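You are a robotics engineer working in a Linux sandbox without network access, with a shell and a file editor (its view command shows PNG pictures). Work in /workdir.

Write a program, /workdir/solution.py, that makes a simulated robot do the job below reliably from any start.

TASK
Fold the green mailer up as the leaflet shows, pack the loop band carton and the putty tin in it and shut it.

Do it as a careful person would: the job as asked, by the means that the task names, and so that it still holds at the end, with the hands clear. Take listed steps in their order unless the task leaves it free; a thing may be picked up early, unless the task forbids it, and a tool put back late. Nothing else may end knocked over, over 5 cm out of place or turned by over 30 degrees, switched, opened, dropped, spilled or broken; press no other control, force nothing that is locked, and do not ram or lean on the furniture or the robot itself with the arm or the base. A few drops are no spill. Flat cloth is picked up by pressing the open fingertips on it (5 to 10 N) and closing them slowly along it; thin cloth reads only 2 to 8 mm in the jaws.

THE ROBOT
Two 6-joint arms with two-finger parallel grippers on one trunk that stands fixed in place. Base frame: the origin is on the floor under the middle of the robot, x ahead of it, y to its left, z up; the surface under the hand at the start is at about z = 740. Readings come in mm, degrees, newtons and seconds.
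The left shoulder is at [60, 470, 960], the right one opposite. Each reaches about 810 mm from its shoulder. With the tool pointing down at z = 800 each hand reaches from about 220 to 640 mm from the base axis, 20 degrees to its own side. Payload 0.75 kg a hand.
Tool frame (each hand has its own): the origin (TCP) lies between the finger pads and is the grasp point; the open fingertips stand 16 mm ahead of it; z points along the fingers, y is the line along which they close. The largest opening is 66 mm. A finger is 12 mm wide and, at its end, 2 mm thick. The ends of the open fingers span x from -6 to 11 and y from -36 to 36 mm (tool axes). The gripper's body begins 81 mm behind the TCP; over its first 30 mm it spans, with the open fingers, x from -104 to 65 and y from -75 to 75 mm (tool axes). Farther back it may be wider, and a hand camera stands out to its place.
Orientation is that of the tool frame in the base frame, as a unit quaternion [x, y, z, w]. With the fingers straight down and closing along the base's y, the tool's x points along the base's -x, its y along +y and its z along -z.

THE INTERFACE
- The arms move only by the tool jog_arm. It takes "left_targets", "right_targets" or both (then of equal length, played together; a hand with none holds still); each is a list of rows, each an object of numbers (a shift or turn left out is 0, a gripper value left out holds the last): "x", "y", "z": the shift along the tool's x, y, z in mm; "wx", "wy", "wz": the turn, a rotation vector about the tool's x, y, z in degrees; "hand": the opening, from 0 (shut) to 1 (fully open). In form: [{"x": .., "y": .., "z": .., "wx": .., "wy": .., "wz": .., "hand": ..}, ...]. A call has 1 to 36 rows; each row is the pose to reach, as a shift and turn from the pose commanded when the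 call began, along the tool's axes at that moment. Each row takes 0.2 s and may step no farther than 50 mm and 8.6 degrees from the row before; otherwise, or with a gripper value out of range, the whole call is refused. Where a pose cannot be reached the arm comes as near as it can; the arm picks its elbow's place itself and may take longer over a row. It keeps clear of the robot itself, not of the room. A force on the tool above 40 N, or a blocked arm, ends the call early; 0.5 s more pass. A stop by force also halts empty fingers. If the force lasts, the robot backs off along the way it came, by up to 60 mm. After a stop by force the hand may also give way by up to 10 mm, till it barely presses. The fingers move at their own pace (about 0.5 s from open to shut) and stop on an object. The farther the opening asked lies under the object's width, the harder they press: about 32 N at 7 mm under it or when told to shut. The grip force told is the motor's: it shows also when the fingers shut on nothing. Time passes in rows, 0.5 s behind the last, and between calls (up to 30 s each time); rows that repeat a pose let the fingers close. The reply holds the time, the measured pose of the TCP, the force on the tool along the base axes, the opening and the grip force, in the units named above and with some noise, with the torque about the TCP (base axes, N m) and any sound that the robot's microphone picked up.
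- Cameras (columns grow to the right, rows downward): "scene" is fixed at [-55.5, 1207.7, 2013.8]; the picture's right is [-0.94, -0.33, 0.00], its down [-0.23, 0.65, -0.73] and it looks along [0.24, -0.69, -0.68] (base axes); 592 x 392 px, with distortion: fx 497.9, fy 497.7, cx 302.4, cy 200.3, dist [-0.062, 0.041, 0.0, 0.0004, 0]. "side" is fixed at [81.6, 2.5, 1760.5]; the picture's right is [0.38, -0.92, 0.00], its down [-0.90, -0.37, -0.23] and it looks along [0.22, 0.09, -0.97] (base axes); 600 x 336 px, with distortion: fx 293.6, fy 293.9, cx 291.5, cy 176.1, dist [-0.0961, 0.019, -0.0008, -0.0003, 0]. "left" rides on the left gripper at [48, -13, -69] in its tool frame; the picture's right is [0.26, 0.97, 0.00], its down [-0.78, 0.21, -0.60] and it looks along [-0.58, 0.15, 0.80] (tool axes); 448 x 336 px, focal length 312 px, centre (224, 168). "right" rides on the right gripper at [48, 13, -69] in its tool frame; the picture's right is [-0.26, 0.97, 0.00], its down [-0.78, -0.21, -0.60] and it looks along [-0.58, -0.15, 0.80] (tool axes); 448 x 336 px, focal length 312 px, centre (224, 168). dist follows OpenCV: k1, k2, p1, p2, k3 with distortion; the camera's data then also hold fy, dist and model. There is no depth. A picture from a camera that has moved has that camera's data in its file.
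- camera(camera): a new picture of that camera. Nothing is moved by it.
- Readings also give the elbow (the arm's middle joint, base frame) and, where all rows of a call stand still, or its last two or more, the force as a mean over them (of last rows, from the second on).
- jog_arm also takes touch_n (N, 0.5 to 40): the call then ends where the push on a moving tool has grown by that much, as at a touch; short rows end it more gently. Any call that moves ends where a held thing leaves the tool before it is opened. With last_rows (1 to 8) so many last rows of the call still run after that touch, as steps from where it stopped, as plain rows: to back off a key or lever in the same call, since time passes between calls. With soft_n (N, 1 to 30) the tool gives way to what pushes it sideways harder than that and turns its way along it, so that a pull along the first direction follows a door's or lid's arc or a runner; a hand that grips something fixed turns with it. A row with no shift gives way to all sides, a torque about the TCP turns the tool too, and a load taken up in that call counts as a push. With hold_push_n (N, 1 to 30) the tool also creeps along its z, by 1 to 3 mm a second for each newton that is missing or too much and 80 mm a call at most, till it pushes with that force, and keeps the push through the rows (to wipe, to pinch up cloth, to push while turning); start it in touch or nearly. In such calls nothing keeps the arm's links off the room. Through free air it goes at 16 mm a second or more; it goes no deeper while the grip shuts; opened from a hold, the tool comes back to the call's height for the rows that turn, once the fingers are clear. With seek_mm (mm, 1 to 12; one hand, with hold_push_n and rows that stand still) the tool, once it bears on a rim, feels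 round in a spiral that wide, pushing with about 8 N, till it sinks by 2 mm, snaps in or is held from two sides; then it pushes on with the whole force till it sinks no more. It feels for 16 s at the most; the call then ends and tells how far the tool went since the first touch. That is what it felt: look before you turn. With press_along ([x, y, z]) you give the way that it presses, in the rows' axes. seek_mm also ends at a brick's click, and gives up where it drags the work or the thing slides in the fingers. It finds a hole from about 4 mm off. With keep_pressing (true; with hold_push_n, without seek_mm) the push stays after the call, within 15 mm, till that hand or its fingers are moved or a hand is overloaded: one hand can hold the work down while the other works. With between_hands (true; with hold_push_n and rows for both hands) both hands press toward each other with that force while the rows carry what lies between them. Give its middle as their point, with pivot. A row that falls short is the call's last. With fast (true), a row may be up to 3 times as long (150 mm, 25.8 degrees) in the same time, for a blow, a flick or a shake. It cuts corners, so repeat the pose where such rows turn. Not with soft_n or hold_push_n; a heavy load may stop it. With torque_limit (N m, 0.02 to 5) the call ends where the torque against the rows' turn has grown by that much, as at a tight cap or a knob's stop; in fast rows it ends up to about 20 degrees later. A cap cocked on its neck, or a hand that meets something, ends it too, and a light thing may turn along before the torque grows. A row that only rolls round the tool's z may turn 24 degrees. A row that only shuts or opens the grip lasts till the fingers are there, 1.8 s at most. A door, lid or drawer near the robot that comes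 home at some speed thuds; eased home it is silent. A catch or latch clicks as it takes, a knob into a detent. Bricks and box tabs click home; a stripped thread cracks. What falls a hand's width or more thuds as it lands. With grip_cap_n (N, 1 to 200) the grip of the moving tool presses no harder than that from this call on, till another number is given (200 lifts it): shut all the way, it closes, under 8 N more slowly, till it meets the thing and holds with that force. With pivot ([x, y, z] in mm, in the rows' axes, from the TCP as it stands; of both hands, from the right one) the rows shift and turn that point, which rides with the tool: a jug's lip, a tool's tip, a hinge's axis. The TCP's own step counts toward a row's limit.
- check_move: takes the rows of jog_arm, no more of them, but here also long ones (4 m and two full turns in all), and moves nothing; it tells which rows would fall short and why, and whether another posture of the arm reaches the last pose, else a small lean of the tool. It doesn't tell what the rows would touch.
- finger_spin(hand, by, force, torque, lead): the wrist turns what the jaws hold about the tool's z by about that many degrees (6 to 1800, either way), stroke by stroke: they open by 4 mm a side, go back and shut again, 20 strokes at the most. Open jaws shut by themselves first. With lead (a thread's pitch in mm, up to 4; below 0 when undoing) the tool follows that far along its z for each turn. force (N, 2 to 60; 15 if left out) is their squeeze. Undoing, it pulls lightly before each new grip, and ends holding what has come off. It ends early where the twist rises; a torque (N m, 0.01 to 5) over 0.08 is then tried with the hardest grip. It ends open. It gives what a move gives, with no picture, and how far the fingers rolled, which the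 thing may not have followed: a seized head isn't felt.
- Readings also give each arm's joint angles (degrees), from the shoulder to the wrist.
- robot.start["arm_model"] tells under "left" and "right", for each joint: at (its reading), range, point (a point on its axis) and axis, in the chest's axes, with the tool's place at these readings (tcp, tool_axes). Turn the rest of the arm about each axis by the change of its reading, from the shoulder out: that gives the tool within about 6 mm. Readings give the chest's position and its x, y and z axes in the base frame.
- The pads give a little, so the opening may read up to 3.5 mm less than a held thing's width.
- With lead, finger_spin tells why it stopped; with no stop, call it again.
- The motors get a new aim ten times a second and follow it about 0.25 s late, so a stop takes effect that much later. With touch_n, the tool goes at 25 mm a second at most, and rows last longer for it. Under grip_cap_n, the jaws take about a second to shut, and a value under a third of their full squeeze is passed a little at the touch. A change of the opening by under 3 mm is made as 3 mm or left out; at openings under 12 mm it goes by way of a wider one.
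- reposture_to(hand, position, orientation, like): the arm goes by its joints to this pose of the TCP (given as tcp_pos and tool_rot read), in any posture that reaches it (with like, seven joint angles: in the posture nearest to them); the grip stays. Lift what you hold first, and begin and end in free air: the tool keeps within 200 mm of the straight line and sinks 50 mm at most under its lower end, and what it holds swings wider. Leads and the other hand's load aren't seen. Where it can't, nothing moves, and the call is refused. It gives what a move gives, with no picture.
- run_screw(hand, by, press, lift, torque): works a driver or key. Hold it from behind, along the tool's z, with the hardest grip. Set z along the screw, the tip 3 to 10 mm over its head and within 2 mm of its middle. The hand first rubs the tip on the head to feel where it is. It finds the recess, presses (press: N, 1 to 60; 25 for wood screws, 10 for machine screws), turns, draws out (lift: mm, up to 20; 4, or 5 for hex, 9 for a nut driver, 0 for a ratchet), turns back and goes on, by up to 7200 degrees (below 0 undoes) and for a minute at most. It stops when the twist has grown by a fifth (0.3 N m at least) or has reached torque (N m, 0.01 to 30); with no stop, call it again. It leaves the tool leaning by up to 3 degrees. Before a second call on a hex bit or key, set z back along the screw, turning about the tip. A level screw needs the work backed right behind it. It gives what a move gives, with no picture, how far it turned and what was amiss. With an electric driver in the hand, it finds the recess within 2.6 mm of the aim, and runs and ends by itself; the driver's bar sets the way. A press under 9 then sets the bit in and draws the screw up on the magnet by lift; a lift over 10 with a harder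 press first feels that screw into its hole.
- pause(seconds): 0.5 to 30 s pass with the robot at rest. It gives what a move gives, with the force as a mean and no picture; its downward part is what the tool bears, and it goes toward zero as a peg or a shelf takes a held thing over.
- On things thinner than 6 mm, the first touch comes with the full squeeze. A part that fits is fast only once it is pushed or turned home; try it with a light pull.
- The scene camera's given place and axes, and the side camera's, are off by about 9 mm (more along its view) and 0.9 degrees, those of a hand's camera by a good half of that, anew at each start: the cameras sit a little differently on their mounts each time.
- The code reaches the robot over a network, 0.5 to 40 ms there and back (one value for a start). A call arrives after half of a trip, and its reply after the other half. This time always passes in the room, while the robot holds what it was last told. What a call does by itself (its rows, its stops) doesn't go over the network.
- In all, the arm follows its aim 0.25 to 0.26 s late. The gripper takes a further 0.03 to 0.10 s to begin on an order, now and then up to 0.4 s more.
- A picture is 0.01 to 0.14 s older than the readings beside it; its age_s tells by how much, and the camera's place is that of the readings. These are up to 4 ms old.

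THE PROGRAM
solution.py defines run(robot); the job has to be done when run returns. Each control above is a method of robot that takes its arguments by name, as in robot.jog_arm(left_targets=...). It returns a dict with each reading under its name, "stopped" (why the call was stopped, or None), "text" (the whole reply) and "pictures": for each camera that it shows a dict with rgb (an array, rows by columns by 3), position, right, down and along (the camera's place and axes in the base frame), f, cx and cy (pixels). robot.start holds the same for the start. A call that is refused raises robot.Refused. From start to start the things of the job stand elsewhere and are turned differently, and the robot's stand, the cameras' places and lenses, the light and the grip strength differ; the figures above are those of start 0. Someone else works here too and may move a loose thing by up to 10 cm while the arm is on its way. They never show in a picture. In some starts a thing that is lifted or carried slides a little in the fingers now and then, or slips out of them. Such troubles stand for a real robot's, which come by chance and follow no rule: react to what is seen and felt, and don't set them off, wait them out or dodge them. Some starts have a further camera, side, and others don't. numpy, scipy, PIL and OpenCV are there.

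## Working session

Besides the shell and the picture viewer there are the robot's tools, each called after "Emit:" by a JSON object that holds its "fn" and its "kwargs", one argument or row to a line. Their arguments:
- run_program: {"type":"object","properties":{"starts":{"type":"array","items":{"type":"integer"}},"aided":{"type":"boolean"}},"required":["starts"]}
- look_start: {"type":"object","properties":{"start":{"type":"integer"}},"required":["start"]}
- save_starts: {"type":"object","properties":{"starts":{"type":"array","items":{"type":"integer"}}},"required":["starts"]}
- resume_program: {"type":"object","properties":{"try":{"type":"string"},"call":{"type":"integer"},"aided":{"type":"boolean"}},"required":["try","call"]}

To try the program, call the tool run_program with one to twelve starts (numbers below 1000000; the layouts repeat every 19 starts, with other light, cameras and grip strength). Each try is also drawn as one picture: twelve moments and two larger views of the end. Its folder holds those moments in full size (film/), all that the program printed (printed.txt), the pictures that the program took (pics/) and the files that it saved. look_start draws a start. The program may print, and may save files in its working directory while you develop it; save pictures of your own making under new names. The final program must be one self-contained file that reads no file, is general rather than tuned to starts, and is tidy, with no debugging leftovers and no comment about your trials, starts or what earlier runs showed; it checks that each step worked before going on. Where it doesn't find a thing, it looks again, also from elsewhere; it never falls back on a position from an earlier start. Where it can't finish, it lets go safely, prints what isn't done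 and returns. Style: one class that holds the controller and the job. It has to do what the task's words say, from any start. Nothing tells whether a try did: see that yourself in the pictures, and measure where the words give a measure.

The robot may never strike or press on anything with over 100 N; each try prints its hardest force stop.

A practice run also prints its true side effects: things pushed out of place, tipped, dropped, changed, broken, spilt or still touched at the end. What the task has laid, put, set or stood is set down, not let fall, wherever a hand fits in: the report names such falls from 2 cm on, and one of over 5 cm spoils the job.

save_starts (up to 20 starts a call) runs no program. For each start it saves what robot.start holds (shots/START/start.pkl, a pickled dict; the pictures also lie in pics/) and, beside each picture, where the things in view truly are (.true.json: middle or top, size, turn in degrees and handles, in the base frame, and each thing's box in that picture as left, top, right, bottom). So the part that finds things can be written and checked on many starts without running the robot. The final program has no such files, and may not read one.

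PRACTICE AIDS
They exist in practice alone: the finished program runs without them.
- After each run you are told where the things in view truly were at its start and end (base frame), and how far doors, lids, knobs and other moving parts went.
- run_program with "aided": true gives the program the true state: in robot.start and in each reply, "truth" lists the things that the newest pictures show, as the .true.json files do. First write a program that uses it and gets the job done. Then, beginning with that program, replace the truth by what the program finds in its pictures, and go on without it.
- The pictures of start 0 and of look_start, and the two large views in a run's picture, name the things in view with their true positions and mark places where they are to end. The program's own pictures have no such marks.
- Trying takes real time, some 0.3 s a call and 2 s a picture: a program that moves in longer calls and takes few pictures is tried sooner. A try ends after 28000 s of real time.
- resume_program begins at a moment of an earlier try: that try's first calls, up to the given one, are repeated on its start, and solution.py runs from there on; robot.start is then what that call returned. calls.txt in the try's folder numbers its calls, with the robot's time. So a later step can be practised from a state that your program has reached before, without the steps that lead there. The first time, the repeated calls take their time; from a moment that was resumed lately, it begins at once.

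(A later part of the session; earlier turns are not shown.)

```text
truly, at the end (base frame, mm): green mailer middle [395.0, -1.0, 741.0], turned -89.0 degrees; loop band carton middle [396.0, 36.0, 752.0], turned -180.0 degrees; green mailer inside top [399.0, -1.0, 743.0], turned -89.0 degrees; putty tin middle [384.0, -37.0, 752.0], turned -133.0 degrees; thumb nut middle [400.0, 475.0, 747.0], turned 180.0 degrees; thumb nut middle [460.0, 475.0, 747.0], turned 180.0 degrees; thumb nut middle [400.0, 535.0, 747.0], turned 180.0 degrees; thumb nut middle [460.0, 535.0, 747.0], turned 180.0 degrees; cover rail middle [430.0, 604.0, 744.0], turned 0.0 degrees; green mailer right wall top middle [396.0, -96.0, 804.0], turned to 91.0 degrees (shut 90.0, open 0.0); green mailer left wall top middle [394.0, 94.0, 804.0], turned to 92.5 degrees (shut 90.0, open 0.0); cover rail middle [430.0, 660.0, 744.0], turned 0.0 degrees; green mailer right front ear middle [361.0, -96.0, 772.0], turned to 89.5 degrees (shut 90.0, open 0.0); green mailer right outer wall middle [396.0, -99.0, 773.0], turned to 89.6 degrees (shut 90.0, open 0.0); green mailer right inner wall middle [396.0, -92.0, 773.0], turned to 88.3 degrees (shut 90.0, open 0.0); green mailer right lid wing middle [396.0, -88.0, 779.0], turned to 89.0 degrees (shut 90.0, open 0.0)
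truly, parts that move: green mailer left lid wing turns from 90 (shut) to 0 (open) degrees: 0 at the start, -28.3 to 93.8 on the way, 89 at the end; green mailer left back ear turns from 90 (shut) to 0 (open) degrees: 0 at the start, -64.5 to 141.1 on the way, 89.6 at the end; green mailer left inner wall turns from 90 (shut) to 0 (open) degrees: 0 at the start, -0.1 to 108.1 on the way, 86.9 at the end; green mailer left wall top turns from 90 (shut) to 0 (open) degrees: 0 at the start, -0.1 to 97.1 on the way, 92.5 at the end; green mailer lid turns from 90 (shut) to 0 (open) degrees: -0 at the start, -2.9 to 91.2 on the way, 91.2 at the end; green mailer left outer wall turns from 90 (shut) to 0 (open) degrees: 0 at the start, 0 to 90.4 on the way, 89.6 at the end; green mailer tuck flap turns from 90 (shut) to 0 (open) degrees: -0 at the start, -0 to 119 on the way, 88.4 at the end; green mailer back wall turns from 90 (shut) to 0 (open) degrees: -0 at the start, -0 to 158 on the way, 91 at the end
The mailer is folded, packed and shut.

start 375: the program ran to its end; ended at 805 s after 366 calls; force stops 0; side effects: none; picture: runs/087_start375/film.png
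truly, at the start (base frame, mm): green mailer middle [281.0, 88.0, 741.0], turned -109.0 degrees; loop band carton middle [303.0, 402.0, 749.0], turned -133.0 degrees; green mailer inside top [285.0, 87.0, 743.0], turned -109.0 degrees; putty tin middle [317.0, -344.0, 749.0], turned 56.0 degrees; green mailer right back ear middle [328.0, -57.0, 741.0], turned to 0.0 degrees (shut 90.0, open 0.0); green mailer right lid wing middle [421.0, -77.0, 741.0], turned to 0.0 degrees (shut 90.0, open 0.0); green mailer right wall top middle [228.0, -67.0, 741.0], turned to 0.0 degrees (shut 90.0, open 0.0); green mailer right outer wall middle [239.0, -35.0, 741.0], turned to 0.0 degrees (shut 90.0, open 0.0); green mailer right inner wall middle [216.0, -100.0, 741.0], turned to 0.0 degrees (shut 90.0, open 0.0); thumb nut middle [460.0, 475.0, 747.0], turned 180.0 degrees; green mailer back wall middle [370.0, 58.0, 741.0], turned to -0.0 degrees (shut 90.0, open 0.0); thumb nut middle [400.0, 475.0, 747.0], turned 180.0 degrees; green mailer lid middle [456.0, 28.0, 741.0], turned to -0.0 degrees (shut 90.0, open 0.0); green mailer left inner wall middle [347.0, 277.0, 741.0], turned to 0.0 degrees (shut 90.0, open 0.0); thumb nut middle [460.0, 535.0, 747.0], turned 180.0 degrees; thumb nut middle [400.0, 535.0, 747.0], turned 180.0 degrees
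truly, at the end (base frame, mm): green mailer middle [409.0, -10.0, 741.0], turned -89.0 degrees; loop band carton middle [411.0, 27.0, 752.0], turned -179.0 degrees; green mailer inside top [413.0, -10.0, 743.0], turned -89.0 degrees; putty tin middle [401.0, -46.0, 752.0], turned 118.0 degrees; thumb nut middle [400.0, 475.0, 747.0], turned 180.0 degrees; thumb nut middle [460.0, 475.0, 747.0], turned 180.0 degrees; thumb nut middle [400.0, 535.0, 747.0], turned 180.0 degrees; thumb nut middle [460.0, 535.0, 747.0], turned 180.0 degrees; cover rail middle [430.0, 604.0, 744.0], turned 0.0 degrees; green mailer right wall top middle [411.0, -105.0, 805.0], turned to 90.2 degrees (shut 90.0, open 0.0); green mailer left wall top middle [407.0, 85.0, 804.0], turned to 93.4 degrees (shut 90.0, open 0.0); cover rail middle [430.0, 660.0, 744.0], turned 0.0 degrees; green mailer right outer wall middle [411.0, -108.0, 773.0], turned to 89.6 degrees (shut 90.0, open 0.0); green mailer right inner wall middle [411.0, -101.0, 773.0], turned to 89.3 degrees (shut 90.0, open 0.0); green mailer right lid wing middle [411.0, -97.0, 779.0], turned to 88.9 degrees (shut 90.0, open 0.0); green mailer right back ear middle [444.0, -104.0, 771.0], turned to 89.6 degrees (shut 90.0, open 0.0)
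truly, parts that move: green mailer right back ear turns from 90 (shut) to 0 (open) degrees: 0 at the start, -64.1 to 148.4 on the way, 89.6 at the end; green mailer right lid wing turns from 90 (shut) to 0 (open) degrees: 0 at the start, 0 to 93.8 on the way, 88.9 at the end; green mailer right wall top turns from 90 (shut) to 0 (open) degrees: 0 at the start, 0 to 95.1 on the way, 90.2 at the end; green mailer right outer wall turns from 90 (shut) to 0 (open) degrees: 0 at the start, -0.1 to 90.4 on the way, 89.6 at the end; green mailer right inner wall turns from 90 (shut) to 0 (open) degrees: 0 at the start, 0 to 111.2 on the way, 89.3 at the end; green mailer back wall turns from 90 (shut) to 0 (open) degrees: -0 at the start, -0 to 157.8 on the way, 91 at the end; green mailer lid turns from 90 (shut) to 0 (open) degrees: -0 at the start, -3.3 to 91.2 on the way, 91.2 at the end; green mailer left inner wall turns from 90 (shut) to 0 (open) degrees: 0 at the start, -0.1 to 109.3 on the way, 85.9 at the end
The mailer is folded, packed and shut.

start 376: the program ran to its end; ended at 846 s after 386 calls; force stops 0; side effects: none; picture: runs/087_start376/film.png
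truly, at the start (base frame, mm): green mailer middle [256.0, 21.0, 741.0], turned -109.0 degrees; loop band carton middle [217.0, 363.0, 749.0], turned -98.0 degrees; green mailer inside top [260.0, 20.0, 743.0], turned -109.0 degrees; putty tin middle [345.0, -275.0, 749.0], turned -106.0 degrees; green mailer left inner wall middle [320.0, 210.0, 741.0], turned to 0.0 degrees (shut 90.0, open 0.0); green mailer left wall top middle [309.0, 177.0, 741.0], turned to 0.0 degrees (shut 90.0, open 0.0); green mailer left outer wall middle [298.0, 144.0, 741.0], turned to 0.0 degrees (shut 90.0, open 0.0); green mailer left back ear middle [382.0, 108.0, 741.0], turned to 0.0 degrees (shut 90.0, open 0.0); green mailer left front ear middle [208.0, 166.0, 741.0], turned to -0.0 degrees (shut 90.0, open 0.0); thumb nut middle [400.0, 425.0, 747.0], turned 180.0 degrees; green mailer left lid wing middle [467.0, 66.0, 741.0], turned to 0.0 degrees (shut 90.0, open 0.0); green mailer right back ear middle [303.0, -124.0, 741.0], turned to 0.0 degrees (shut 90.0, open 0.0); thumb nut middle [460.0, 425.0, 747.0], turned 180.0 degrees; green mailer right outer wall middle [214.0, -102.0, 741.0], turned to 0.0 degrees (shut 90.0, open 0.0); green mailer right wall top middle [203.0, -135.0, 741.0], turned to 0.0 degrees (shut 90.0, open 0.0); green mailer right inner wall middle [192.0, -167.0, 741.0], turned to 0.0 degrees (shut 90.0, open 0.0)
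truly, at the end (base frame, mm): green mailer middle [404.0, 0.0, 741.0], turned -92.0 degrees; loop band carton middle [408.0, 38.0, 752.0], turned -2.0 degrees; green mailer inside top [408.0, 0.0, 743.0], turned -92.0 degrees; putty tin middle [394.0, -33.0, 752.0], turned -109.0 degrees; thumb nut middle [400.0, 425.0, 747.0], turned 180.0 degrees; thumb nut middle [400.0, 485.0, 747.0], turned 180.0 degrees; thumb nut middle [460.0, 425.0, 747.0], turned 180.0 degrees; thumb nut middle [460.0, 485.0, 747.0], turned 180.0 degrees; cover rail middle [430.0, 554.0, 744.0], turned 0.0 degrees; cover rail middle [430.0, 610.0, 744.0], turned 0.0 degrees; green mailer left wall top middle [407.0, 95.0, 805.0], turned to 90.1 degrees (shut 90.0, open 0.0); green mailer right wall top middle [401.0, -95.0, 805.0], turned to 89.8 degrees (shut 90.0, open 0.0); green mailer left front ear middle [373.0, 96.0, 772.0], turned to 89.5 degrees (shut 90.0, open 0.0); green mailer left outer wall middle [407.0, 99.0, 773.0], turned to 89.6 degrees (shut 90.0, open 0.0); green mailer right outer wall middle [401.0, -98.0, 773.0], turned to 89.6 degrees (shut 90.0, open 0.0); green mailer left inner wall middle [407.0, 92.0, 773.0], turned to 89.2 degrees (shut 90.0, open 0.0)
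truly, parts that move: green mailer left inner wall turns from 90 (shut) to 0 (open) degrees: 0 at the start, -0.1 to 110.6 on the way, 89.2 at the end; green mailer left wall top turns from 90 (shut) to 0 (open) degrees: 0 at the start, -0.1 to 98.4 on the way, 90.1 at the end; green mailer left outer wall turns from 90 (shut) to 0 (open) degrees: 0 at the start, 0 to 90.4 on the way, 89.6 at the end; green mailer left back ear turns from 90 (shut) to 0 (open) degrees: 0 at the start, -66.8 to 139 on the way, 89.6 at the end; green mailer left front ear turns from 90 (shut) to 0 (open) degrees: -0 at the start, -66.4 to 140.9 on the way, 89.5 at the end; green mailer left lid wing turns from 90 (shut) to 0 (open) degrees: 0 at the start, -29 to 93.7 on the way, 89 at the end; green mailer right back ear turns from 90 (shut) to 0 (open) degrees: 0 at the start, -66.8 to 148.9 on the way, 89.6 at the end; green mailer right outer wall turns from 90 (shut) to 0 (open) degrees: 0 at the start, -0.1 to 90.4 on the way, 89.6 at the end
The mailer is folded, packed and shut.

start 377: the program ran to its end; ended at 809 s after 368 calls; force stops 0; side effects: none; picture: runs/087_start377/film.png
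truly, at the start (base frame, mm): green mailer middle [311.0, -11.0, 741.0], turned -88.0 degrees; loop band carton middle [234.0, 358.0, 749.0], turned -5.0 degrees; green mailer inside top [315.0, -11.0, 743.0], turned -88.0 degrees; putty tin middle [430.0, -255.0, 749.0], turned 87.0 degrees; green mailer right outer wall middle [314.0, -141.0, 741.0], turned to 0.0 degrees (shut 90.0, open 0.0); green mailer right back ear middle [406.0, -131.0, 741.0], turned to 0.0 degrees (shut 90.0, open 0.0); green mailer right wall top middle [315.0, -176.0, 741.0], turned to 0.0 degrees (shut 90.0, open 0.0); green mailer right inner wall middle [316.0, -210.0, 741.0], turned to 0.0 degrees (shut 90.0, open 0.0); green mailer back wall middle [404.0, -8.0, 741.0], turned to -0.0 degrees (shut 90.0, open 0.0); green mailer right front ear middle [222.0, -136.0, 741.0], turned to -0.0 degrees (shut 90.0, open 0.0); green mailer front wall middle [218.0, -13.0, 741.0], turned to 0.0 degrees (shut 90.0, open 0.0); green mailer right lid wing middle [499.0, -116.0, 741.0], turned to 0.0 degrees (shut 90.0, open 0.0); green mailer lid middle [495.0, -6.0, 741.0], turned to -0.0 degrees (shut 90.0, open 0.0); green mailer left outer wall middle [307.0, 119.0, 741.0], turned to 0.0 degrees (shut 90.0, open 0.0); green mailer left wall top middle [306.0, 154.0, 741.0], turned to 0.0 degrees (shut 90.0, open 0.0); green mailer left inner wall middle [305.0, 188.0, 741.0], turned to 0.0 degrees (shut 90.0, open 0.0)
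truly, at the end (base frame, mm): green mailer middle [401.0, -9.0, 741.0], turned -91.0 degrees; loop band carton middle [403.0, 28.0, 752.0], turned 178.0 degrees; green mailer inside top [405.0, -9.0, 743.0], turned -91.0 degrees; putty tin middle [390.0, -43.0, 752.0], turned 86.0 degrees; thumb nut middle [400.0, 425.0, 747.0], turned 180.0 degrees; thumb nut middle [400.0, 485.0, 747.0], turned 180.0 degrees; thumb nut middle [460.0, 425.0, 747.0], turned 180.0 degrees; thumb nut middle [460.0, 485.0, 747.0], turned 180.0 degrees; cover rail middle [430.0, 554.0, 744.0], turned 0.0 degrees; cover rail middle [430.0, 610.0, 744.0], turned 0.0 degrees; green mailer right wall top middle [399.0, -104.0, 805.0], turned to 89.5 degrees (shut 90.0, open 0.0); green mailer left wall top middle [403.0, 86.0, 804.0], turned to 91.7 degrees (shut 90.0, open 0.0); green mailer right outer wall middle [399.0, -108.0, 773.0], turned to 89.6 degrees (shut 90.0, open 0.0); green mailer right front ear middle [364.0, -104.0, 772.0], turned to 89.5 degrees (shut 90.0, open 0.0); green mailer right inner wall middle [399.0, -101.0, 774.0], turned to 89.9 degrees (shut 90.0, open 0.0); green mailer right lid wing middle [400.0, -97.0, 779.0], turned to 89.0 degrees (shut 90.0, open 0.0)
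truly, parts that move: green mailer right outer wall turns from 90 (shut) to 0 (open) degrees: 0 at the start, 0 to 90.4 on the way, 89.6 at the end; green mailer right back ear turns from 90 (shut) to 0 (open) degrees: 0 at the start, -59.4 to 150.1 on the way, 89.6 at the end; green mailer right wall top turns from 90 (shut) to 0 (open) degrees: 0 at the start, 0 to 98.3 on the way, 89.5 at the end; green mailer right inner wall turns from 90 (shut) to 0 (open) degrees: 0 at the start, -0.1 to 110.5 on the way, 89.9 at the end; green mailer back wall turns from 90 (shut) to 0 (open) degrees: -0 at the start, -0.1 to 156.4 on the way, 90.9 at the end; green mailer right front ear turns from 90 (shut) to 0 (open) degrees: -0 at the start, -66.7 to 141.3 on the way, 89.5 at the end; green mailer front wall turns from 90 (shut) to 0 (open) degrees: 0 at the start, 0 to 157.4 on the way, 89.3 at the end; green mailer right lid wing turns from 90 (shut) to 0 (open) degrees: 0 at the start, 0 to 93.8 on the way, 89 at the end
The mailer is folded, packed and shut.
```

```bash
cd /workdir && ls runs | tail -15 && cat runs/087_start370/printed.txt && tail -40 runs/087_start370/calls.txt | cut -c1-220 && ls runs/087_start370/pics | tail -20
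```

```text
084_start360
085_start320
086_start320
087_start366
087_start367
087_start368
087_start369
087_start370
087_start371
087_start372
087_start373
087_start374
087_start375
087_start376
087_start377
Stopped: the loop band carton is not packed. Not done: pack the carton and the tin; shut the lid; take the hands away.
594 1005.6 s jog_arm
595 1006.7 s jog_arm
596 1007.9 s jog_arm
597 1009.2 s jog_arm
598 1010.9 s jog_arm
599 1012.0 s jog_arm
600 1013.9 s jog_arm
601 1013.9 s camera
602 1016.3 s jog_arm
603 1016.3 s camera
604 1017.6 s jog_arm
605 1019.1 s jog_arm
606 1020.0 s jog_arm
607 1020.9 s jog_arm
608 1022.3 s jog_arm
609 1024.0 s jog_arm
610 1025.1 s jog_arm
611 1027.0 s jog_arm
612 1027.0 s camera
613 1029.4 s jog_arm
614 1029.4 s camera
615 1030.7 s jog_arm
616 1032.2 s jog_arm
617 1033.1 s jog_arm
618 1034.0 s jog_arm
619 1035.3 s jog_arm
620 1037.1 s jog_arm
621 1038.2 s jog_arm
622 1038.9 s reposture_to
623 1039.6 s reposture_to
624 1041.6 s jog_arm
625 1044.7 s jog_arm
626 1044.8 s camera
627 1044.8 s camera
628 1048.3 s jog_arm
629 1051.5 s jog_arm
630 1051.5 s camera
631 1052.6 s reposture_to
632 1053.3 s reposture_to
633 1055.2 s jog_arm
635_left.json
635_left.png
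644_left.json
644_left.png
646_left.json
646_left.png
655_left.json
655_left.png
657_left.json
657_left.png
666_left.json
666_left.png
668_left.json
668_left.png
681_left.json
681_left.png
682_right.json
682_right.png
685_left.json
685_left.png
```

```bash
cd /workdir && cat src/f_pack.py
```

```text
    # ---------------------------------------------------------------- the carton and the tin

    def over_floor(self, place):
        return (np.abs(self.local(place[:3])[:2]) < (62, 98)).all()

    def spot_item(self, item, picture):
        """The best fit of a thing's place (x, y, z, heading) in a picture, and how good it is."""
        (eye, axes), best = picture['camera'], (None, 0.0)
        for patch in patches(tint(picture['rgb'], item) * picture['usable'] > 1):
            ray = rays_of(picture, axes, patch.mean(0))[0]
            spot = eye + ray * (TABLE + 15 - eye[2]) / min(ray[2], -0.01)
            if 140 < spot[0] < 760 and abs(spot[1]) < 620:
                floor = TABLE + CARD * self.over_floor(spot)
                fitter, spin = (fit_carton, 90) if item is CARTON else (fit_tin, 0)
                fit = fitter(picture, patch, [*spot[:2], floor, 0], [28, 28, 0, spin])
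                best = max(best, fit, key=lambda fit: fit[1])
        return best

    def look_at(self, spot, distance):
        """A picture of a spot on the table, taken with the hand of that side; None if it is out of reach."""
        hand = 'left' if spot[1] > 0 else 'right'
        for tilt in (-20, 0, 20):
            pose = self.view_pose(hand, np.array([*spot[:2], TABLE]), distance, tilt, 0, 0)
            if self.joints_for(hand, pose) is not None and self.room(pose) > 20:
                self.travel(hand, pose)
                return self.look(hand)
        return None

    def travel(self, hand, goal):
        """Takes one hand to a pose, over the mailer, with the other hand out of the way."""
        if abs(self.aim[OTHER[hand]].p[1]) < 300:
            self.swing(**{OTHER[hand]: self.park_pose(OTHER[hand])})
        self.swing(**{hand: goal})

    def find(self, item):
        """Looks for a thing where it was last seen, then farther and farther from there."""
        last = self.places.get(item.name, (330, 330 if item is CARTON else -330))[:2]
        spots = [(x, y * side) for x, y in SEARCH_SPOTS for side in (1, -1)]
        for spot in [last] + sorted(spots, key=lambda spot: np.hypot(*np.subtract(spot, last))):
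            for distance, enough in ((380, 0.6), (280, 0.35)):
                picture = self.look_at(spot, distance)
                spot, quality = self.spot_item(item, picture) if picture else (None, 0.0)
                self.note('look', item.name, spot, quality, self.titem(item))
                if quality < 0.25:
                    break
                if quality > enough:
                    self.places[item.name] = spot
                    return spot
        raise Failed(f'the {item.name} was not found')

    @staticmethod
    def corners(item, place):
        return place[:3] + item.corners @ turn(place[3] * Z).T

    @staticmethod
    def item_grip(item, place, tilt, gap=OPENING):
        """The pose that grips a thing at this place; the hand leans away from its camera's side."""
        frame = turn(place[3] * Z)
        return Pose(place[:3] + frame @ [-item.offset, 0, GRIP_HEIGHT], frame @ turn(-tilt * Y) @ tool_axes(-Z, X), gap)

    def ease(self, hand, pose):
        """How much room a pose has: to the stand (also as the robot reckons), the mailer and the joints' ends."""
        joints = [self.joints_for(hand, raised(pose, lift)) for lift in (0, 80)]
        if any(q is None for q in joints):
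            return -np.inf
        spare = np.degrees(np.minimum(joints - JOINT_MIN - [0, 0, 0.2, 0, 0, 0], JOINT_MAX - joints)).min()
        p, R = self.motor_pose(hand, joints[0], pose.push, 0.0)
        reckoned = self.room(Pose(p + R @ TIP, R, pose.gap)) - 4
        return min(self.room(pose), reckoned, self.card_room([pose], 30)[0], spare, 15)

    def draw_out(self, hand, item, place, toward):
        """Slides a thing that the open hand cannot get at toward a spot with more room, with a finger on its top."""
        top, way = place[:3] + ITEM_HEIGHT * Z, np.append(toward - place[:2], 0)
        way *= min(1.0, 60 / (np.linalg.norm(way) + 1e-6))
        pose = max((Pose(top, self.view_pose(hand, top, 0, tilt, heading, 0).R, 0.0)
                    for tilt in (0, -15, 15, -30, 30, 42) for heading in (0, 35, -35)),
                   key=lambda pose: min(self.ease(hand, pose), self.ease(hand, pose._replace(p=top + way))))
        if self.ease(hand, pose) < 5:
            raise Failed(f'the {item.name} lies out of reach')
        self.travel(hand, raised(pose, 80))
        self.press(**{hand: pose._replace(push=-4 * Z)})
        self.move(**{hand: pose._replace(p=top + way, push=way / 40 - 4 * Z)}, speed=40, rest=1)
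        self.let_up([hand], 80)
        self.places[item.name] = top + way

    def take(self, item, goals):
        """Grips a thing in a way that suits one of the goals; gives the hand, its tilt and that goal."""
        for _ in range(6):
            place = self.find(item)
            hand = 'left' if place[1] > 0 else 'right'
            choices = [(place + [0, 0, 0, spin], tilt, goal) for tilt in (10, 0, 16) for goal in goals(hand)
                       for spin in range(0, 360, item.alike)]
            place, tilt, goal = max(choices, key=lambda choice: self.merit(hand, item, *choice))
            grip = self.item_grip(item, place, tilt)
            if self.ease(hand, grip) < 9:
                self.draw_out(hand, item, place, goal[:2] if self.over_floor(place) else (310, 320 * SIDE[hand]))
                continue
            peek = grip._replace(p=grip.p + 85 * Z + (item.offset + 35 - tilt) * turn(place[3] * Z)[:, 0])
            if self.joints_for(hand, peek) is None or min(self.room(peek), self.card_room([peek], 30)[0]) < 10:
                peek = raised(grip, 85)
            self.travel(hand, peek)
            seen, quality = self.spot_item(item, self.look(hand))
            self.note('peek', seen, quality, 'grip', place, tilt, goal, self.titem(item))
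            if quality < 0.4 or np.linalg.norm(seen[:2] - place[:2]) > 12:
                self.move(**{hand: raised(peek, 60)})
                continue
            place = np.append(seen[:3], place[3] + (item is CARTON) * ((seen[3] - place[3] + 90) % 180 - 90))
            grip = self.item_grip(item, place, tilt)
            if self.lower(hand, grip):
                self.move(**{hand: grip._replace(gap=item.width - 6)}, rest=4)
                self.note('gripped', self.reading[hand + '_gripper_width'], self.reading[hand + '_finger_force'])
                if self.holds(hand, item) and abs(self.slid(hand, item, tilt)) < 8:
                    return hand, tilt, goal
            self.let_go(hand, OPENING)
        raise Failed(f'the {item.name} could not be gripped')

    def lower(self, hand, grip):
        """Lowers the open hand round a thing by stages, so as not to press on it; tells whether it got down."""
        self.move(**{hand: raised(grip, 50)})
        free = self.reading[hand + '_ft_force'][2]
        for height in (10, 5, 0):
            self.move(**{hand: raised(grip, height)}, speed=50, rest=1)
            if self.pose(hand).p[2] > grip.p[2] + height + 4 or self.reading[hand + '_ft_force'][2] > free + 18:
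                return False
        return True

    def merit(self, hand, item, place, tilt, goal):
        """How good a grip is: with room at both ends of the way, and with little rolling of the wrist between them."""
        grips = [self.item_grip(item, end, tilt) for end in (place, goal)]
        first, last = (self.joints_for(hand, grip) for grip in grips)
        if first is None or last is None:
            return -np.inf
        return min(self.ease(hand, grip) for grip in grips) - 0.01 * np.degrees(abs(first[5] - last[5]))

    def holds(self, hand, item):
        width, force = self.reading[hand + '_gripper_width'], self.reading[hand + '_finger_force']
        return abs(width - item.width + 1) < 4.5 and force > 6

    def let_go(self, hand, gap, height=110):
        here = self.aim[hand]._replace(gap=gap)
        self.move(**{hand: here}, rest=3)
        self.move(**{hand: here._replace(p=np.append(here.p[:2], TABLE + height))}, speed=100)
        self.move(**{hand: self.aim[hand]._replace(gap=OPENING)}, rest=2)

    def route(self, hand, goal):
        """The poses by which a thing is carried: low over the table, round the lid and over the side wall."""
        def at(pose, height, aside=-np.inf):
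            outward = SIDE[hand] * max(aside - SIDE[hand] * self.local(pose.p)[1], 0)
            return pose._replace(p=np.append(pose.p[:2], TABLE + height) + self.way(0, outward, 0))

        start = self.aim[hand]
        if self.angles['back'] < 30:
            return [at(start, 32), at(goal, 32)]
        if self.over_floor(start.p):
            return [at(start, 88), at(goal, 88)]
        gate = goal._replace(p=goal.p - self.way(18, 0, 0))
        return [at(start, 32), at(start, 36, 275), at(gate, 40, 275), at(gate, 88, 175), at(goal, 88)]

    def carry(self, item, goals):
        """Picks a thing up and sets it down at a goal; tells whether it stayed in the fingers."""
        hand, tilt, goal = self.take(item, goals)
        down = self.item_grip(item, goal, tilt, item.width - 6)
        self.load = hand, item, [self.aim[hand]]
        for pose in self.route(hand, down):
            if self.holds(hand, item):
                self.swing(**{hand: pose})
                self.load[2].append(pose)
        if self.holds(hand, item):
            slid = self.slid(hand, item, tilt)
            if abs(slid) > 14:
                raise Failed(f'the {item.name} has slid in the fingers')
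            shift = (slid - np.clip(slid, -2, 2)) * turn(goal[3] * Z)[:, 0]
            self.move(**{hand: [pose._replace(p=pose.p - shift) for pose in (self.aim[hand], down)]}, speed=50, rest=1)
        kept, self.load = self.holds(hand, item), None
        self.note('carried', kept, self.pose(hand).p - down.p, self.titem(item))
        self.places[item.name] = self.pose(hand).p
        self.let_go(hand, item.width + 8)
        return kept

    def put_back(self):
        """Takes the carried thing back along its way and sets it down where it was."""
        (hand, item, poses), self.load = self.load, None
        if self.holds(hand, item):
            self.move(**{hand: poses[::-1]}, speed=80, rest=1)
        self.let_go(hand, item.width + 8)

    def slid(self, hand, item, tilt):
        """How far a held carton lies along its length from where it should, judged by the end that the hand sees."""
        if item is not CARTON:
            return 0.0
        picture, pose = self.look(hand), self.pose(hand)
        (eye, axes), seen = picture['camera'], patches(tint(picture['rgb'], item) > 1)
        if not seen:
            return np.inf
        frame = pose.R @ self.item_grip(item, np.zeros(4), tilt).R.T
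        eye = (eye - pose.p) @ frame - [item.offset, 0, ITEM_HEIGHT - GRIP_HEIGHT]
        rays = rays_of(picture, axes, max(seen, key=len)) @ frame
        shift = np.percentile(eye[0] - rays[:, 0] * eye[2] / rays[:, 2], 0.5) - item.corners[:, 0].min() - 1
        self.note('slid', shift)
        return shift

    def clutter(self, item, spot):
        """The share of a patch of table, large enough for a thing, that does not look bare."""
        picture = self.look_at(spot, 330)
        if picture is None:
            return 1.0
        length, width, _ = item.corners.max(0) + 12
        patch = np.array([(x, y, 0) for x in np.arange(-length, length, 3) for y in np.arange(-width, width, 3)])
        pixels = project(picture, *picture['camera'], patch + [*spot, TABLE])
        shades = np.log([sample(picture['rgb'][..., k].astype(float), pixels) + 10 for k in range(3)]).T
        return np.mean(np.abs(shades - np.median(shades, 0)).max(1) > 0.5)

    def set_aside(self, item):
        """Moves a thing that lies where the hands will sweep while they fold."""
        for _ in range(5):
            place = self.find(item)
            x, y, _ = np.abs(self.corners(item, place)).T
            if not (((y < 292) & (x < 555)) | ((y < 385) & (352 < x) & (x < 550))).any():
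                return
            clutter = {}
            for x, y in item.spots:
                spot = x, y * np.sign(place[1])
                clutter[spot] = self.clutter(item, spot)
                if clutter[spot] < 0.01:
                    break
            self.note('clutter', clutter)
            spot = min(clutter, key=clutter.get)
            goals = [np.array([*spot, TABLE, spin]) for spin in range(0, 360, item.alike)]
            self.attempt(lambda: self.carry(item, lambda hand: goals))
        raise Failed(f'the {item.name} could not be moved out of the way')

    def pack(self, item):
        """Sets a thing down on the mailer's floor, on the side that is still free."""
        def berths(hand):
            u, v = item.berth
            others = [self.local(self.places[name][:3])[1] for name in self.packed]
            return [np.append(self.at(u, v * (-np.sign(others[0]) if others else SIDE[hand]), CARD), self.box[2])]

        self.carry(item, berths)

    def lies_inside(self, item):
        """Whether a thing lies on the mailer's floor, clear of where the flap and the wings go."""
        corners = np.array([self.local(corner) for corner in self.corners(item, self.find(item))])
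        self.note('packed', corners.min(0), corners.max(0))
        return corners[:, 0].min() > -55 and corners[:, 0].max() < 64 and np.abs(corners[:, 1]).max() < 82
```

```bash
cd /workdir && sed -n 1,140p src/a_head.py; cat src/g_job.py
```

```text
"""Folds the green mailer, packs the carton and the tin in it and shuts it.

Lengths are in mm, forces in N. Mailer frame: origin under the middle of the floor, u toward the
lid, v to the left, w up. The pose of a hand is the point between its fingertips and its tool axes.
"""
import re
from collections import namedtuple

import cv2
import numpy as np
from scipy import ndimage
from scipy.optimize import least_squares
from scipy.spatial.transform import Rotation

HANDS = ('left', 'right')
SIDE = {'left': 1, 'right': -1}
OTHER = {'left': 'right', 'right': 'left'}
TABLE, TABLE_FRICTION = 740.0, 0.35
X, Y, Z = np.eye(3)

# The arms: lengths, the joint ranges that are used, and how far the soft joints (degrees) yield to a torque (N m).
UPPER_ARM, FOREARM, HAND_LENGTH = np.array([60.0, 0.0, 300.0]), 300.0, 199.7
JOINT_MIN = np.radians([-173, -102, 17, -173, 4, -173])
JOINT_MAX = np.radians([173, 68, 176, 173, 124, 173])
JOINT_SAG = np.array([0.0, 0.14, 0.21, 0.4, 0.35, 0.5])
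JOINT_GIVE = np.array([0.72, 0.18, 0.21, 0.8, 0.45, 0.8])
JOINT_BIAS = np.array([-0.06, 0.05, 0.0, 0.04, 0.17, 0.0])
JOINT_DRAG = np.array([0.12, 0.25, 0.33, 0.13, 0.19, 0.13])

# The fingers in the tool frame: the point between their tips, and the outline of one that is open.
TIP = np.array([3.9, 0.0, 16.0])
OPENING = 66.0
FINGER_LINES = np.array([[(-9.67, 35.24, -10), (-1.05, 33, 16)], [(-1.05, 33, 16), (8.91, 33, 16)],
                         [(8.91, 34.67, 16), (14.49, 45.26, -10)]])

# The hand as blocks in its tool frame (rail, camera, housing, motor), and points all over it.
HAND_PARTS = np.array([[(-22, -75, -111), (22, 75, -81)], [(25, -32, -105), (68, 32, -60)],
                       [(-104, -32, -155), (-45, 32, -95)], [(-38, -38, -235), (38, 38, -111)]], float)
HAND_HULL = np.array([(x, y, z) for part in HAND_PARTS for x in part[:, 0] for y in part[:, 1] for z in part[:, 2]])
HAND_SKIN = np.vstack([np.stack(np.meshgrid(*np.linspace(*part, 5).T), -1).reshape(-1, 3) for part in HAND_PARTS])
FINGER_SKIN = np.array([(x, side, 16 - s) for s in range(0, 66, 5) for x in (-1 - 0.33 * s, 9 + 0.22 * s)
                        for side in (-1, 1)])

# The edge of the stand that the arms are on, and how far outward and upward a free path may bulge.
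STAND_FRONT, STAND_TOP = 175.0, 835.0
DETOURS = [(0, 0), (30, 0), (0, 30), (60, 0), (50, 50), (0, 80), (110, 20), (100, 100)]

# Where the mailer lies (x, y, heading) while it is flat, while its front wall is raised, and from then on.
FLAT_STATION, FRONT_STATION, STATION = np.array([(295.0, 20.0, 11.0), (413.0, 8.0, -1.0), (400.0, 0.0, 0.0)])

# Views of the flat blank: u, v of the spot looked at, distance, tilt, heading and roll of the hand.
SURVEY_VIEWS = [(70, 20, 380, 0, 0, 0), (40, 110, 300, -10, 0, 60), (0, 170, 240, 0, 0, 95), (30, 140, 240, 25, 50, -10),
                (120, 60, 300, 20, 0, 10), (60, 40, 260, 15, 0, -60), (60, 140, 220, 20, -50, 40),
                (90, 120, 190, -10, 0, -20)]

# The left half of the flat blank's outline.
CARD = 3.0
HALF_OUTLINE = [
    (-113, 0), (-116.2, 8.5), (-124.1, 11.2), (-124.1, 95), (-122.1, 95), (-120, 127.1), (-106.2, 152),
    (-67.5, 152), (-65, 149), (-65, 95), (-61.7, 98.3), (-62.6, 161.3), (-58.5, 161.3), (-55.4, 228.5),
    (-45, 228.5), (-43, 229.7), (-22, 229.7), (-20, 228.5), (20, 228.5), (22, 229.7), (43, 229.7),
    (45, 228.5), (55.4, 228.5), (58.5, 161.3), (62.6, 161.3), (61.7, 98.3), (65, 95), (65, 149),
    (67.5, 152), (106.2, 152), (120, 127.1), (122.1, 95), (124.1, 95), (124.1, 87.2), (127.5, 87.2),
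    (129.5, 98.4), (138.5, 112.3), (153.3, 125.7), (177.4, 140.7), (218.6, 140.7), (237.5, 87.2),
    (244.5, 87.4), (244.5, 82.2), (281.4, 82.2), (290, 79.4), (297.1, 73.2), (301, 63.4), (301, 0)]
OUTLINE = np.array(HALF_OUTLINE + [(u, -v) for u, v in HALF_OUTLINE[-2:0:-1]], float)

# The panels: the one that each hangs on, its crease (a point and the way outward) and its outline when flat.
Panel = namedtuple('Panel', 'parent crease outward outline')
PANELS = {
    'floor': Panel(None, (0, 0), (1, 0), [(-61.5, -98.3), (61.5, -98.3), (61.5, 98.3), (-61.5, 98.3)]),
    'front': Panel('floor', (-61.5, 0), (-1, 0), [
        (-61.5, 95), (-124.1, 95), (-124.1, 11.2), (-116.2, 8.5), (-113, 0), (-116.2, -8.5), (-124.1, -11.2),
        (-124.1, -95), (-61.5, -95)]),
    'back': Panel('floor', (61.5, 0), (1, 0), [(61.5, -95), (124.5, -95), (124.5, 95), (61.5, 95)]),
    'lid': Panel('back', (124.5, 0), (1, 0), [(124.5, -87.2), (244.2, -87.2), (244.2, 87.2), (124.5, 87.2)]),
    'flap': Panel('lid', (244.2, 0), (1, 0), [
        (244.2, -82.2), (281.4, -82.2), (290, -79.4), (297.1, -73.2), (301, -63.4), (301, 63.4), (297.1, 73.2),
        (290, 79.4), (281.4, 82.2), (244.2, 82.2)])}
for _hand in HANDS:
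    for _name, _parent, _v, _outline in (
            ('front ear', 'front', 95, [(-65, 95), (-65, 149), (-67.5, 152), (-106.2, 152), (-120, 127.1), (-122.1, 95)]),
            ('back ear', 'back', 95, [(122.1, 95), (120, 127.1), (106.2, 152), (67.5, 152), (65, 149), (65, 95)]),
            ('wall', 'floor', 98.3, [(61.7, 98.3), (62.6, 161.3), (-62.6, 161.3), (-61.7, 98.3)]),
            ('rim', _hand + ' wall', 161.3, [(58.5, 161.3), (58.2, 168.2), (-58.2, 168.2), (-58.5, 161.3)]),
            ('lining', _hand + ' rim', 168.2, [(58.2, 168.2), (55.4, 228.5), (-55.4, 228.5), (-58.2, 168.2)]),
            ('wing', 'lid', 87.2, [(237.5, 87.2), (218.6, 140.7), (177.4, 140.7), (153.3, 125.7), (138.5, 112.3),
                                   (129.5, 98.4), (127.5, 87.2)])):
        PANELS[f'{_hand} {_name}'] = Panel(_parent, (0, SIDE[_hand] * _v), (0, SIDE[_hand]),
                                           [(u, SIDE[_hand] * v) for u, v in _outline[::SIDE[_hand]]])

BOUNDS = np.array([[(*np.min(p.outline, 0), 0), (*np.max(p.outline, 0), CARD)] for p in PANELS.values()])
CORNERS = np.array([(*corner, CARD / 2) for panel in PANELS.values() for corner in panel.outline])
CORNER_PANELS = np.array([k for k, panel in enumerate(PANELS.values()) for _ in panel.outline])

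# The blank in cells of a quarter of a millimetre: 2 on its green face, 1 on its cut edge.
SHEET_CORNER = np.array([-130.0, -235.0])
SHEET = cv2.fillPoly(np.zeros((1880, 1750), np.uint8), [np.int32(np.round(4 * (OUTLINE - SHEET_CORNER)))], 1)
SHEET += cv2.erode(SHEET, np.ones((5, 5), np.uint8))

# Rolling a side in: angle of the wall and of the two creases on its top, slope and tilt of the hand, force,
# and how far the outer finger stays from the wall.
LIFT_PATH = [(15, 18, 45, 0, 1), (30, 28, 48, 0, 1), (50, 38, 62, 0, 1.5), (68, 50, 78, 15, 2), (82, 65, 86, 28, 2),
             (89, 80, 90, 30, 2.5)]
CATCH_PATH = np.array([(24, 112, 30, 5), (55, 108, 58, 12), (70, 106, 72, 19), (90, 104, 90, 30)])
TUCK_PATH = [(90, 105, 90, 30, 3, 11), (90, 130, 96, 28, 3, 2), (90, 150, 102, 28, 2, 2), (90, 162, 105, 28, 1, 2)]

# Tucking the flap in: angle of the flap and of the lid, force.
SHUT_PATH = [(80, 40, 2), (100, 45, 4), (120, 50, 4.5), (120, 58, 3.5), (114, 66, 2.5), (110, 72, 2.5)]

# How a side may stand: rolled in, or sprung back.
SIDE_PARTS = (' wall', ' rim', ' lining')
SIDE_STATES = [(90, 88, 92)] + [(wall, roll / 2, roll / 2) for wall in range(0, 73, 6) for roll in range(0, 151, 15)]

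# How the lid may stand after the flap was pushed at the front wall: with the flap inside it, or outside.
LID_STATES = ([{'lid': lid, 'flap': 90 + 0.65 * (90 - lid)} for lid in range(62, 92, 4)]
              + [{'lid': lid, 'flap': flap} for lid in range(30, 85, 6) for flap in (45, 55, 65)])

# The things to pack: width, corners, the turns that leave it alike, how far off its middle it is gripped,
# its place in the mailer, and places beside the work where it can wait.
Item = namedtuple('Item', 'name width corners alike offset berth spots')
ITEM_HEIGHT, GRIP_HEIGHT, STRIPE = 19.0, 4.5, 17.0
CARTON = Item('loop band carton', 50.0,
              np.array([(u, v, w) for u in (-50, 50) for v in (-25, 25) for w in (0, ITEM_HEIGHT)]),
              180, 15.0, (2, 36), ((290, 362), (290, 420), (260, 345)))
TIN = Item('putty tin', 56.0,
           np.array([(28 * np.cos(a), 28 * np.sin(a), w) for a in np.radians(range(0, 360, 15)) for w in (0, ITEM_HEIGHT)]),
           30, 0.0, (-10, 36), ((588, 258), (285, 325), (588, 310)))
PRINT_SPOTS = np.array([(side * u, v, ITEM_HEIGHT) for side in (1, -1) for u in (7, 21, 35, 46, 48.5, 51.5, 54)
                        for v in (-29, -26.5, -23.5, -21, -14, -3, 4, 6.5, 9.5, 12, 21, 23.5, 26.5, 29)])
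SEARCH_SPOTS = [(330, 330), (500, 300), (300, 450), (480, 450), (300, 170), (520, 130), (640, 300)]
COMPASS = np.array([(np.cos(a), np.sin(a)) for a in np.radians(np.arange(0, 360, 7.5))])

Pose = namedtuple('Pose', 'p R gap push', defaults=(None, (0.0, 0.0, 0.0)))


class Failed(Exception):
    """A step that cannot be finished."""



    # ---------------------------------------------------------------- the job

    def attempt(self, step):
        """Does a step; if it goes wrong, lets go and draws the hands back."""
        try:
            step()
        except Failed as trouble:
            self.note('TROUBLE', trouble, self.tsum())
            self.retreat()

    def repeat(self, what, step, done, doubts=()):
        """Does a step and looks at what came of it, up to four times."""
        for _ in range(4):
            self.attempt(step)
            self.inspect(*doubts)
            if done():
                return
            self.note('AGAIN', what)
        raise Failed(what)

    def bring(self, goal, slack=1.0):
        """Slides the mailer to where both hands can work on it."""
        def near():
            return (np.abs(self.box - goal) < slack * np.array([15, 20, 6])).all()

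        if not near():
            self.repeat('the mailer is not within reach',
                        lambda: self.shift_mailer(goal + (0, 0, np.clip(goal[2] - self.box[2], -4, 4))), near)

    def make_back(self):
        def step():
            if self.angles['back'] < 5:
                self.bring(FLAT_STATION)
            self.raise_back()

        self.inspect()
        self.repeat('the back wall does not stand', step, lambda: self.angles['back'] > 70,
                    [between('back', 0, 120), between('left wing', -40, 60),
                     *(between(hand + ' back ear', -60, 10) for hand in HANDS)])

    def make_front(self):
        def step():
            self.bring(FRONT_STATION, next(slacks))
            self.raise_front()

        slacks = iter((1.0, 0.6, 0.8, 1.0))
        self.repeat('the front wall does not stand', step, lambda: self.angles['front'] > 70,
                    [between('front', 0, 120), *(between(hand + ' front ear', -60, 10) for hand in HANDS)])

    def ears_in(self, hand):
        return self.angles[hand + ' wall'] > 30 or min(self.angles[f'{hand} {end} ear'] for end in ('front', 'back')) >= 75

    def lies_flat(self, hand):
        edge = self.local(self.on(hand + ' lining', (0, 228.5 * SIDE[hand], 0), self.angles))
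        return self.angles[hand + ' wall'] < 30 and edge[2] < 20

    def rolled(self, hand):
        return self.angles[hand + ' wall'] > 80 and self.angles[hand + ' rim'] + self.angles[hand + ' lining'] > 140

    @staticmethod
    def ear_doubts(hand):
        return [between(f'{hand} {end} ear', -50, 110) for end in ('front', 'back')]

    @staticmethod
    def side_doubts(hand):
        return [[{hand + part: angle for part, angle in zip(SIDE_PARTS, state)} for state in SIDE_STATES]]

    def make_ears(self, hand):
        for angle in (145, 152, 158):
            if self.ears_in(hand):
                return
            for end in ('front', 'back'):
                if self.angles[f'{hand} {end} ear'] < 75:
                    self.fold_ear(hand, end, angle)
            self.inspect(*self.ear_doubts(hand), hands=[hand])

    def make_side(self, hand):
        if not self.ears_in(hand):
            raise Failed(f'the {hand} ears do not stay in')
        if self.angles['back'] < 85.5:
            self.right_back(hand)
        if not self.rolled(hand):
            self.clicks = 0
        if self.lies_flat(hand):
            self.pry_side(hand)
            self.inspect(*self.side_doubts(hand), hands=[hand])
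        if self.lies_flat(hand):
            raise Failed(f'the {hand} side does not stay off the table')
        if sum(self.angles[hand + part] for part in SIDE_PARTS) > 110:
            self.catch_side(hand)
        else:
            self.lift_side(hand)
        self.tuck_side(hand)
        if self.clicks < 2:
            self.inspect(*self.side_doubts(hand), hands=[hand])
        if self.rolled(hand):
            self.seat_rim(hand)

    def holding(self, hand, *steps):
        """Has the other hand do these steps while this one holds the mailer by its front wall."""
        worker = OTHER[hand]
        self.clamp(hand)
        self.inspect(*self.side_doubts(worker) if self.angles[worker + ' wall'] > 10 else [], hands=[worker])
        for step in steps:
            step(worker)
        self.unclamp(hand)

    def make_left_ears(self):
        self.repeat('the left ears do not stay in', lambda: self.holding('right', self.make_ears),
                    lambda: self.ears_in('left'), self.ear_doubts('left'))

    def roll_side(self, hand):
        """Rolls a side in till it stands and both its tabs have clicked."""
        try:
            self.repeat(f'the {hand} side is not rolled in',
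                        lambda: self.holding(OTHER[hand], self.make_ears, self.make_side),
                        lambda: self.rolled(hand) and self.clicks >= 2, self.side_doubts(hand))
        except Failed:
            if not self.rolled(hand):
                raise
            print(f'The {hand} side stands, but its tabs were not heard to click home.')

    def pack_both(self):
        for item in (CARTON, TIN):
            self.repeat(f'the {item.name} is not packed', lambda: self.pack(item), lambda: self.lies_inside(item))
            self.packed.append(item.name)

    def flap_inside(self):
        return self.angles['lid'] > 60 and self.local(self.on('flap', (301, 0, 0), self.angles))[0] > -74

    def shut(self):
        def step():
            if self.flap_inside():
                return self.press_lid()
            self.fold_flap()
            self.inspect(between('lid', 10, 70), between('flap', 0, 100), hands=['left'])
            self.tuck_flap()
            self.let_up(['right'], 50)

        self.repeat('the wings are not turned in', self.fold_wings,
                    lambda: self.angles['lid'] > 15 and min(self.angles[hand + ' wing'] for hand in HANDS) > 70,
                    [between('lid', 0, 70), *(between(hand + ' wing', -10, 100) for hand in HANDS)])
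        self.repeat('the lid is not shut', step, lambda: self.angles['lid'] > 83 and self.flap_inside(), [LID_STATES])

    def clear_place(self):
        for item in (CARTON, TIN):
            self.set_aside(item)

    def stages(self):
        return [('find the mailer', self.survey),
                ('make room for folding', self.clear_place),
                ('stand the back wall up', self.make_back),
                ('stand the front wall up', self.make_front),
                ('fold the left ears in', self.make_left_ears),
                ('fold the right ears in and roll the right side in', lambda: self.roll_side('right')),
                ('roll the left side in', lambda: self.roll_side('left')),
                ('pack the carton and the tin', self.pack_both),
                ('shut the lid', self.shut),
                ('take the hands away', self.park)]

    def give_up(self):
        """Lets go and draws back; if the hands cannot get away, at least opens them."""
        try:
            self.retreat()
        except Failed:
            for hand in HANDS:
                if not self.load or self.load[0] != hand:
                    self.robot.jog_arm(**{hand + '_targets': [{'hand': 0.6}] * 3})

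    def work(self):
        stages = self.stages()
        for k, (_, stage) in enumerate(stages):
            try:
                stage()
            except Failed as trouble:
                self.give_up()
                print(f'Stopped: {trouble}. Not done: {"; ".join(what for what, _ in stages[k:])}.')
                return
        print('The mailer is folded, packed and shut.')


def run(robot):
    MailerPacker(robot).work()
```

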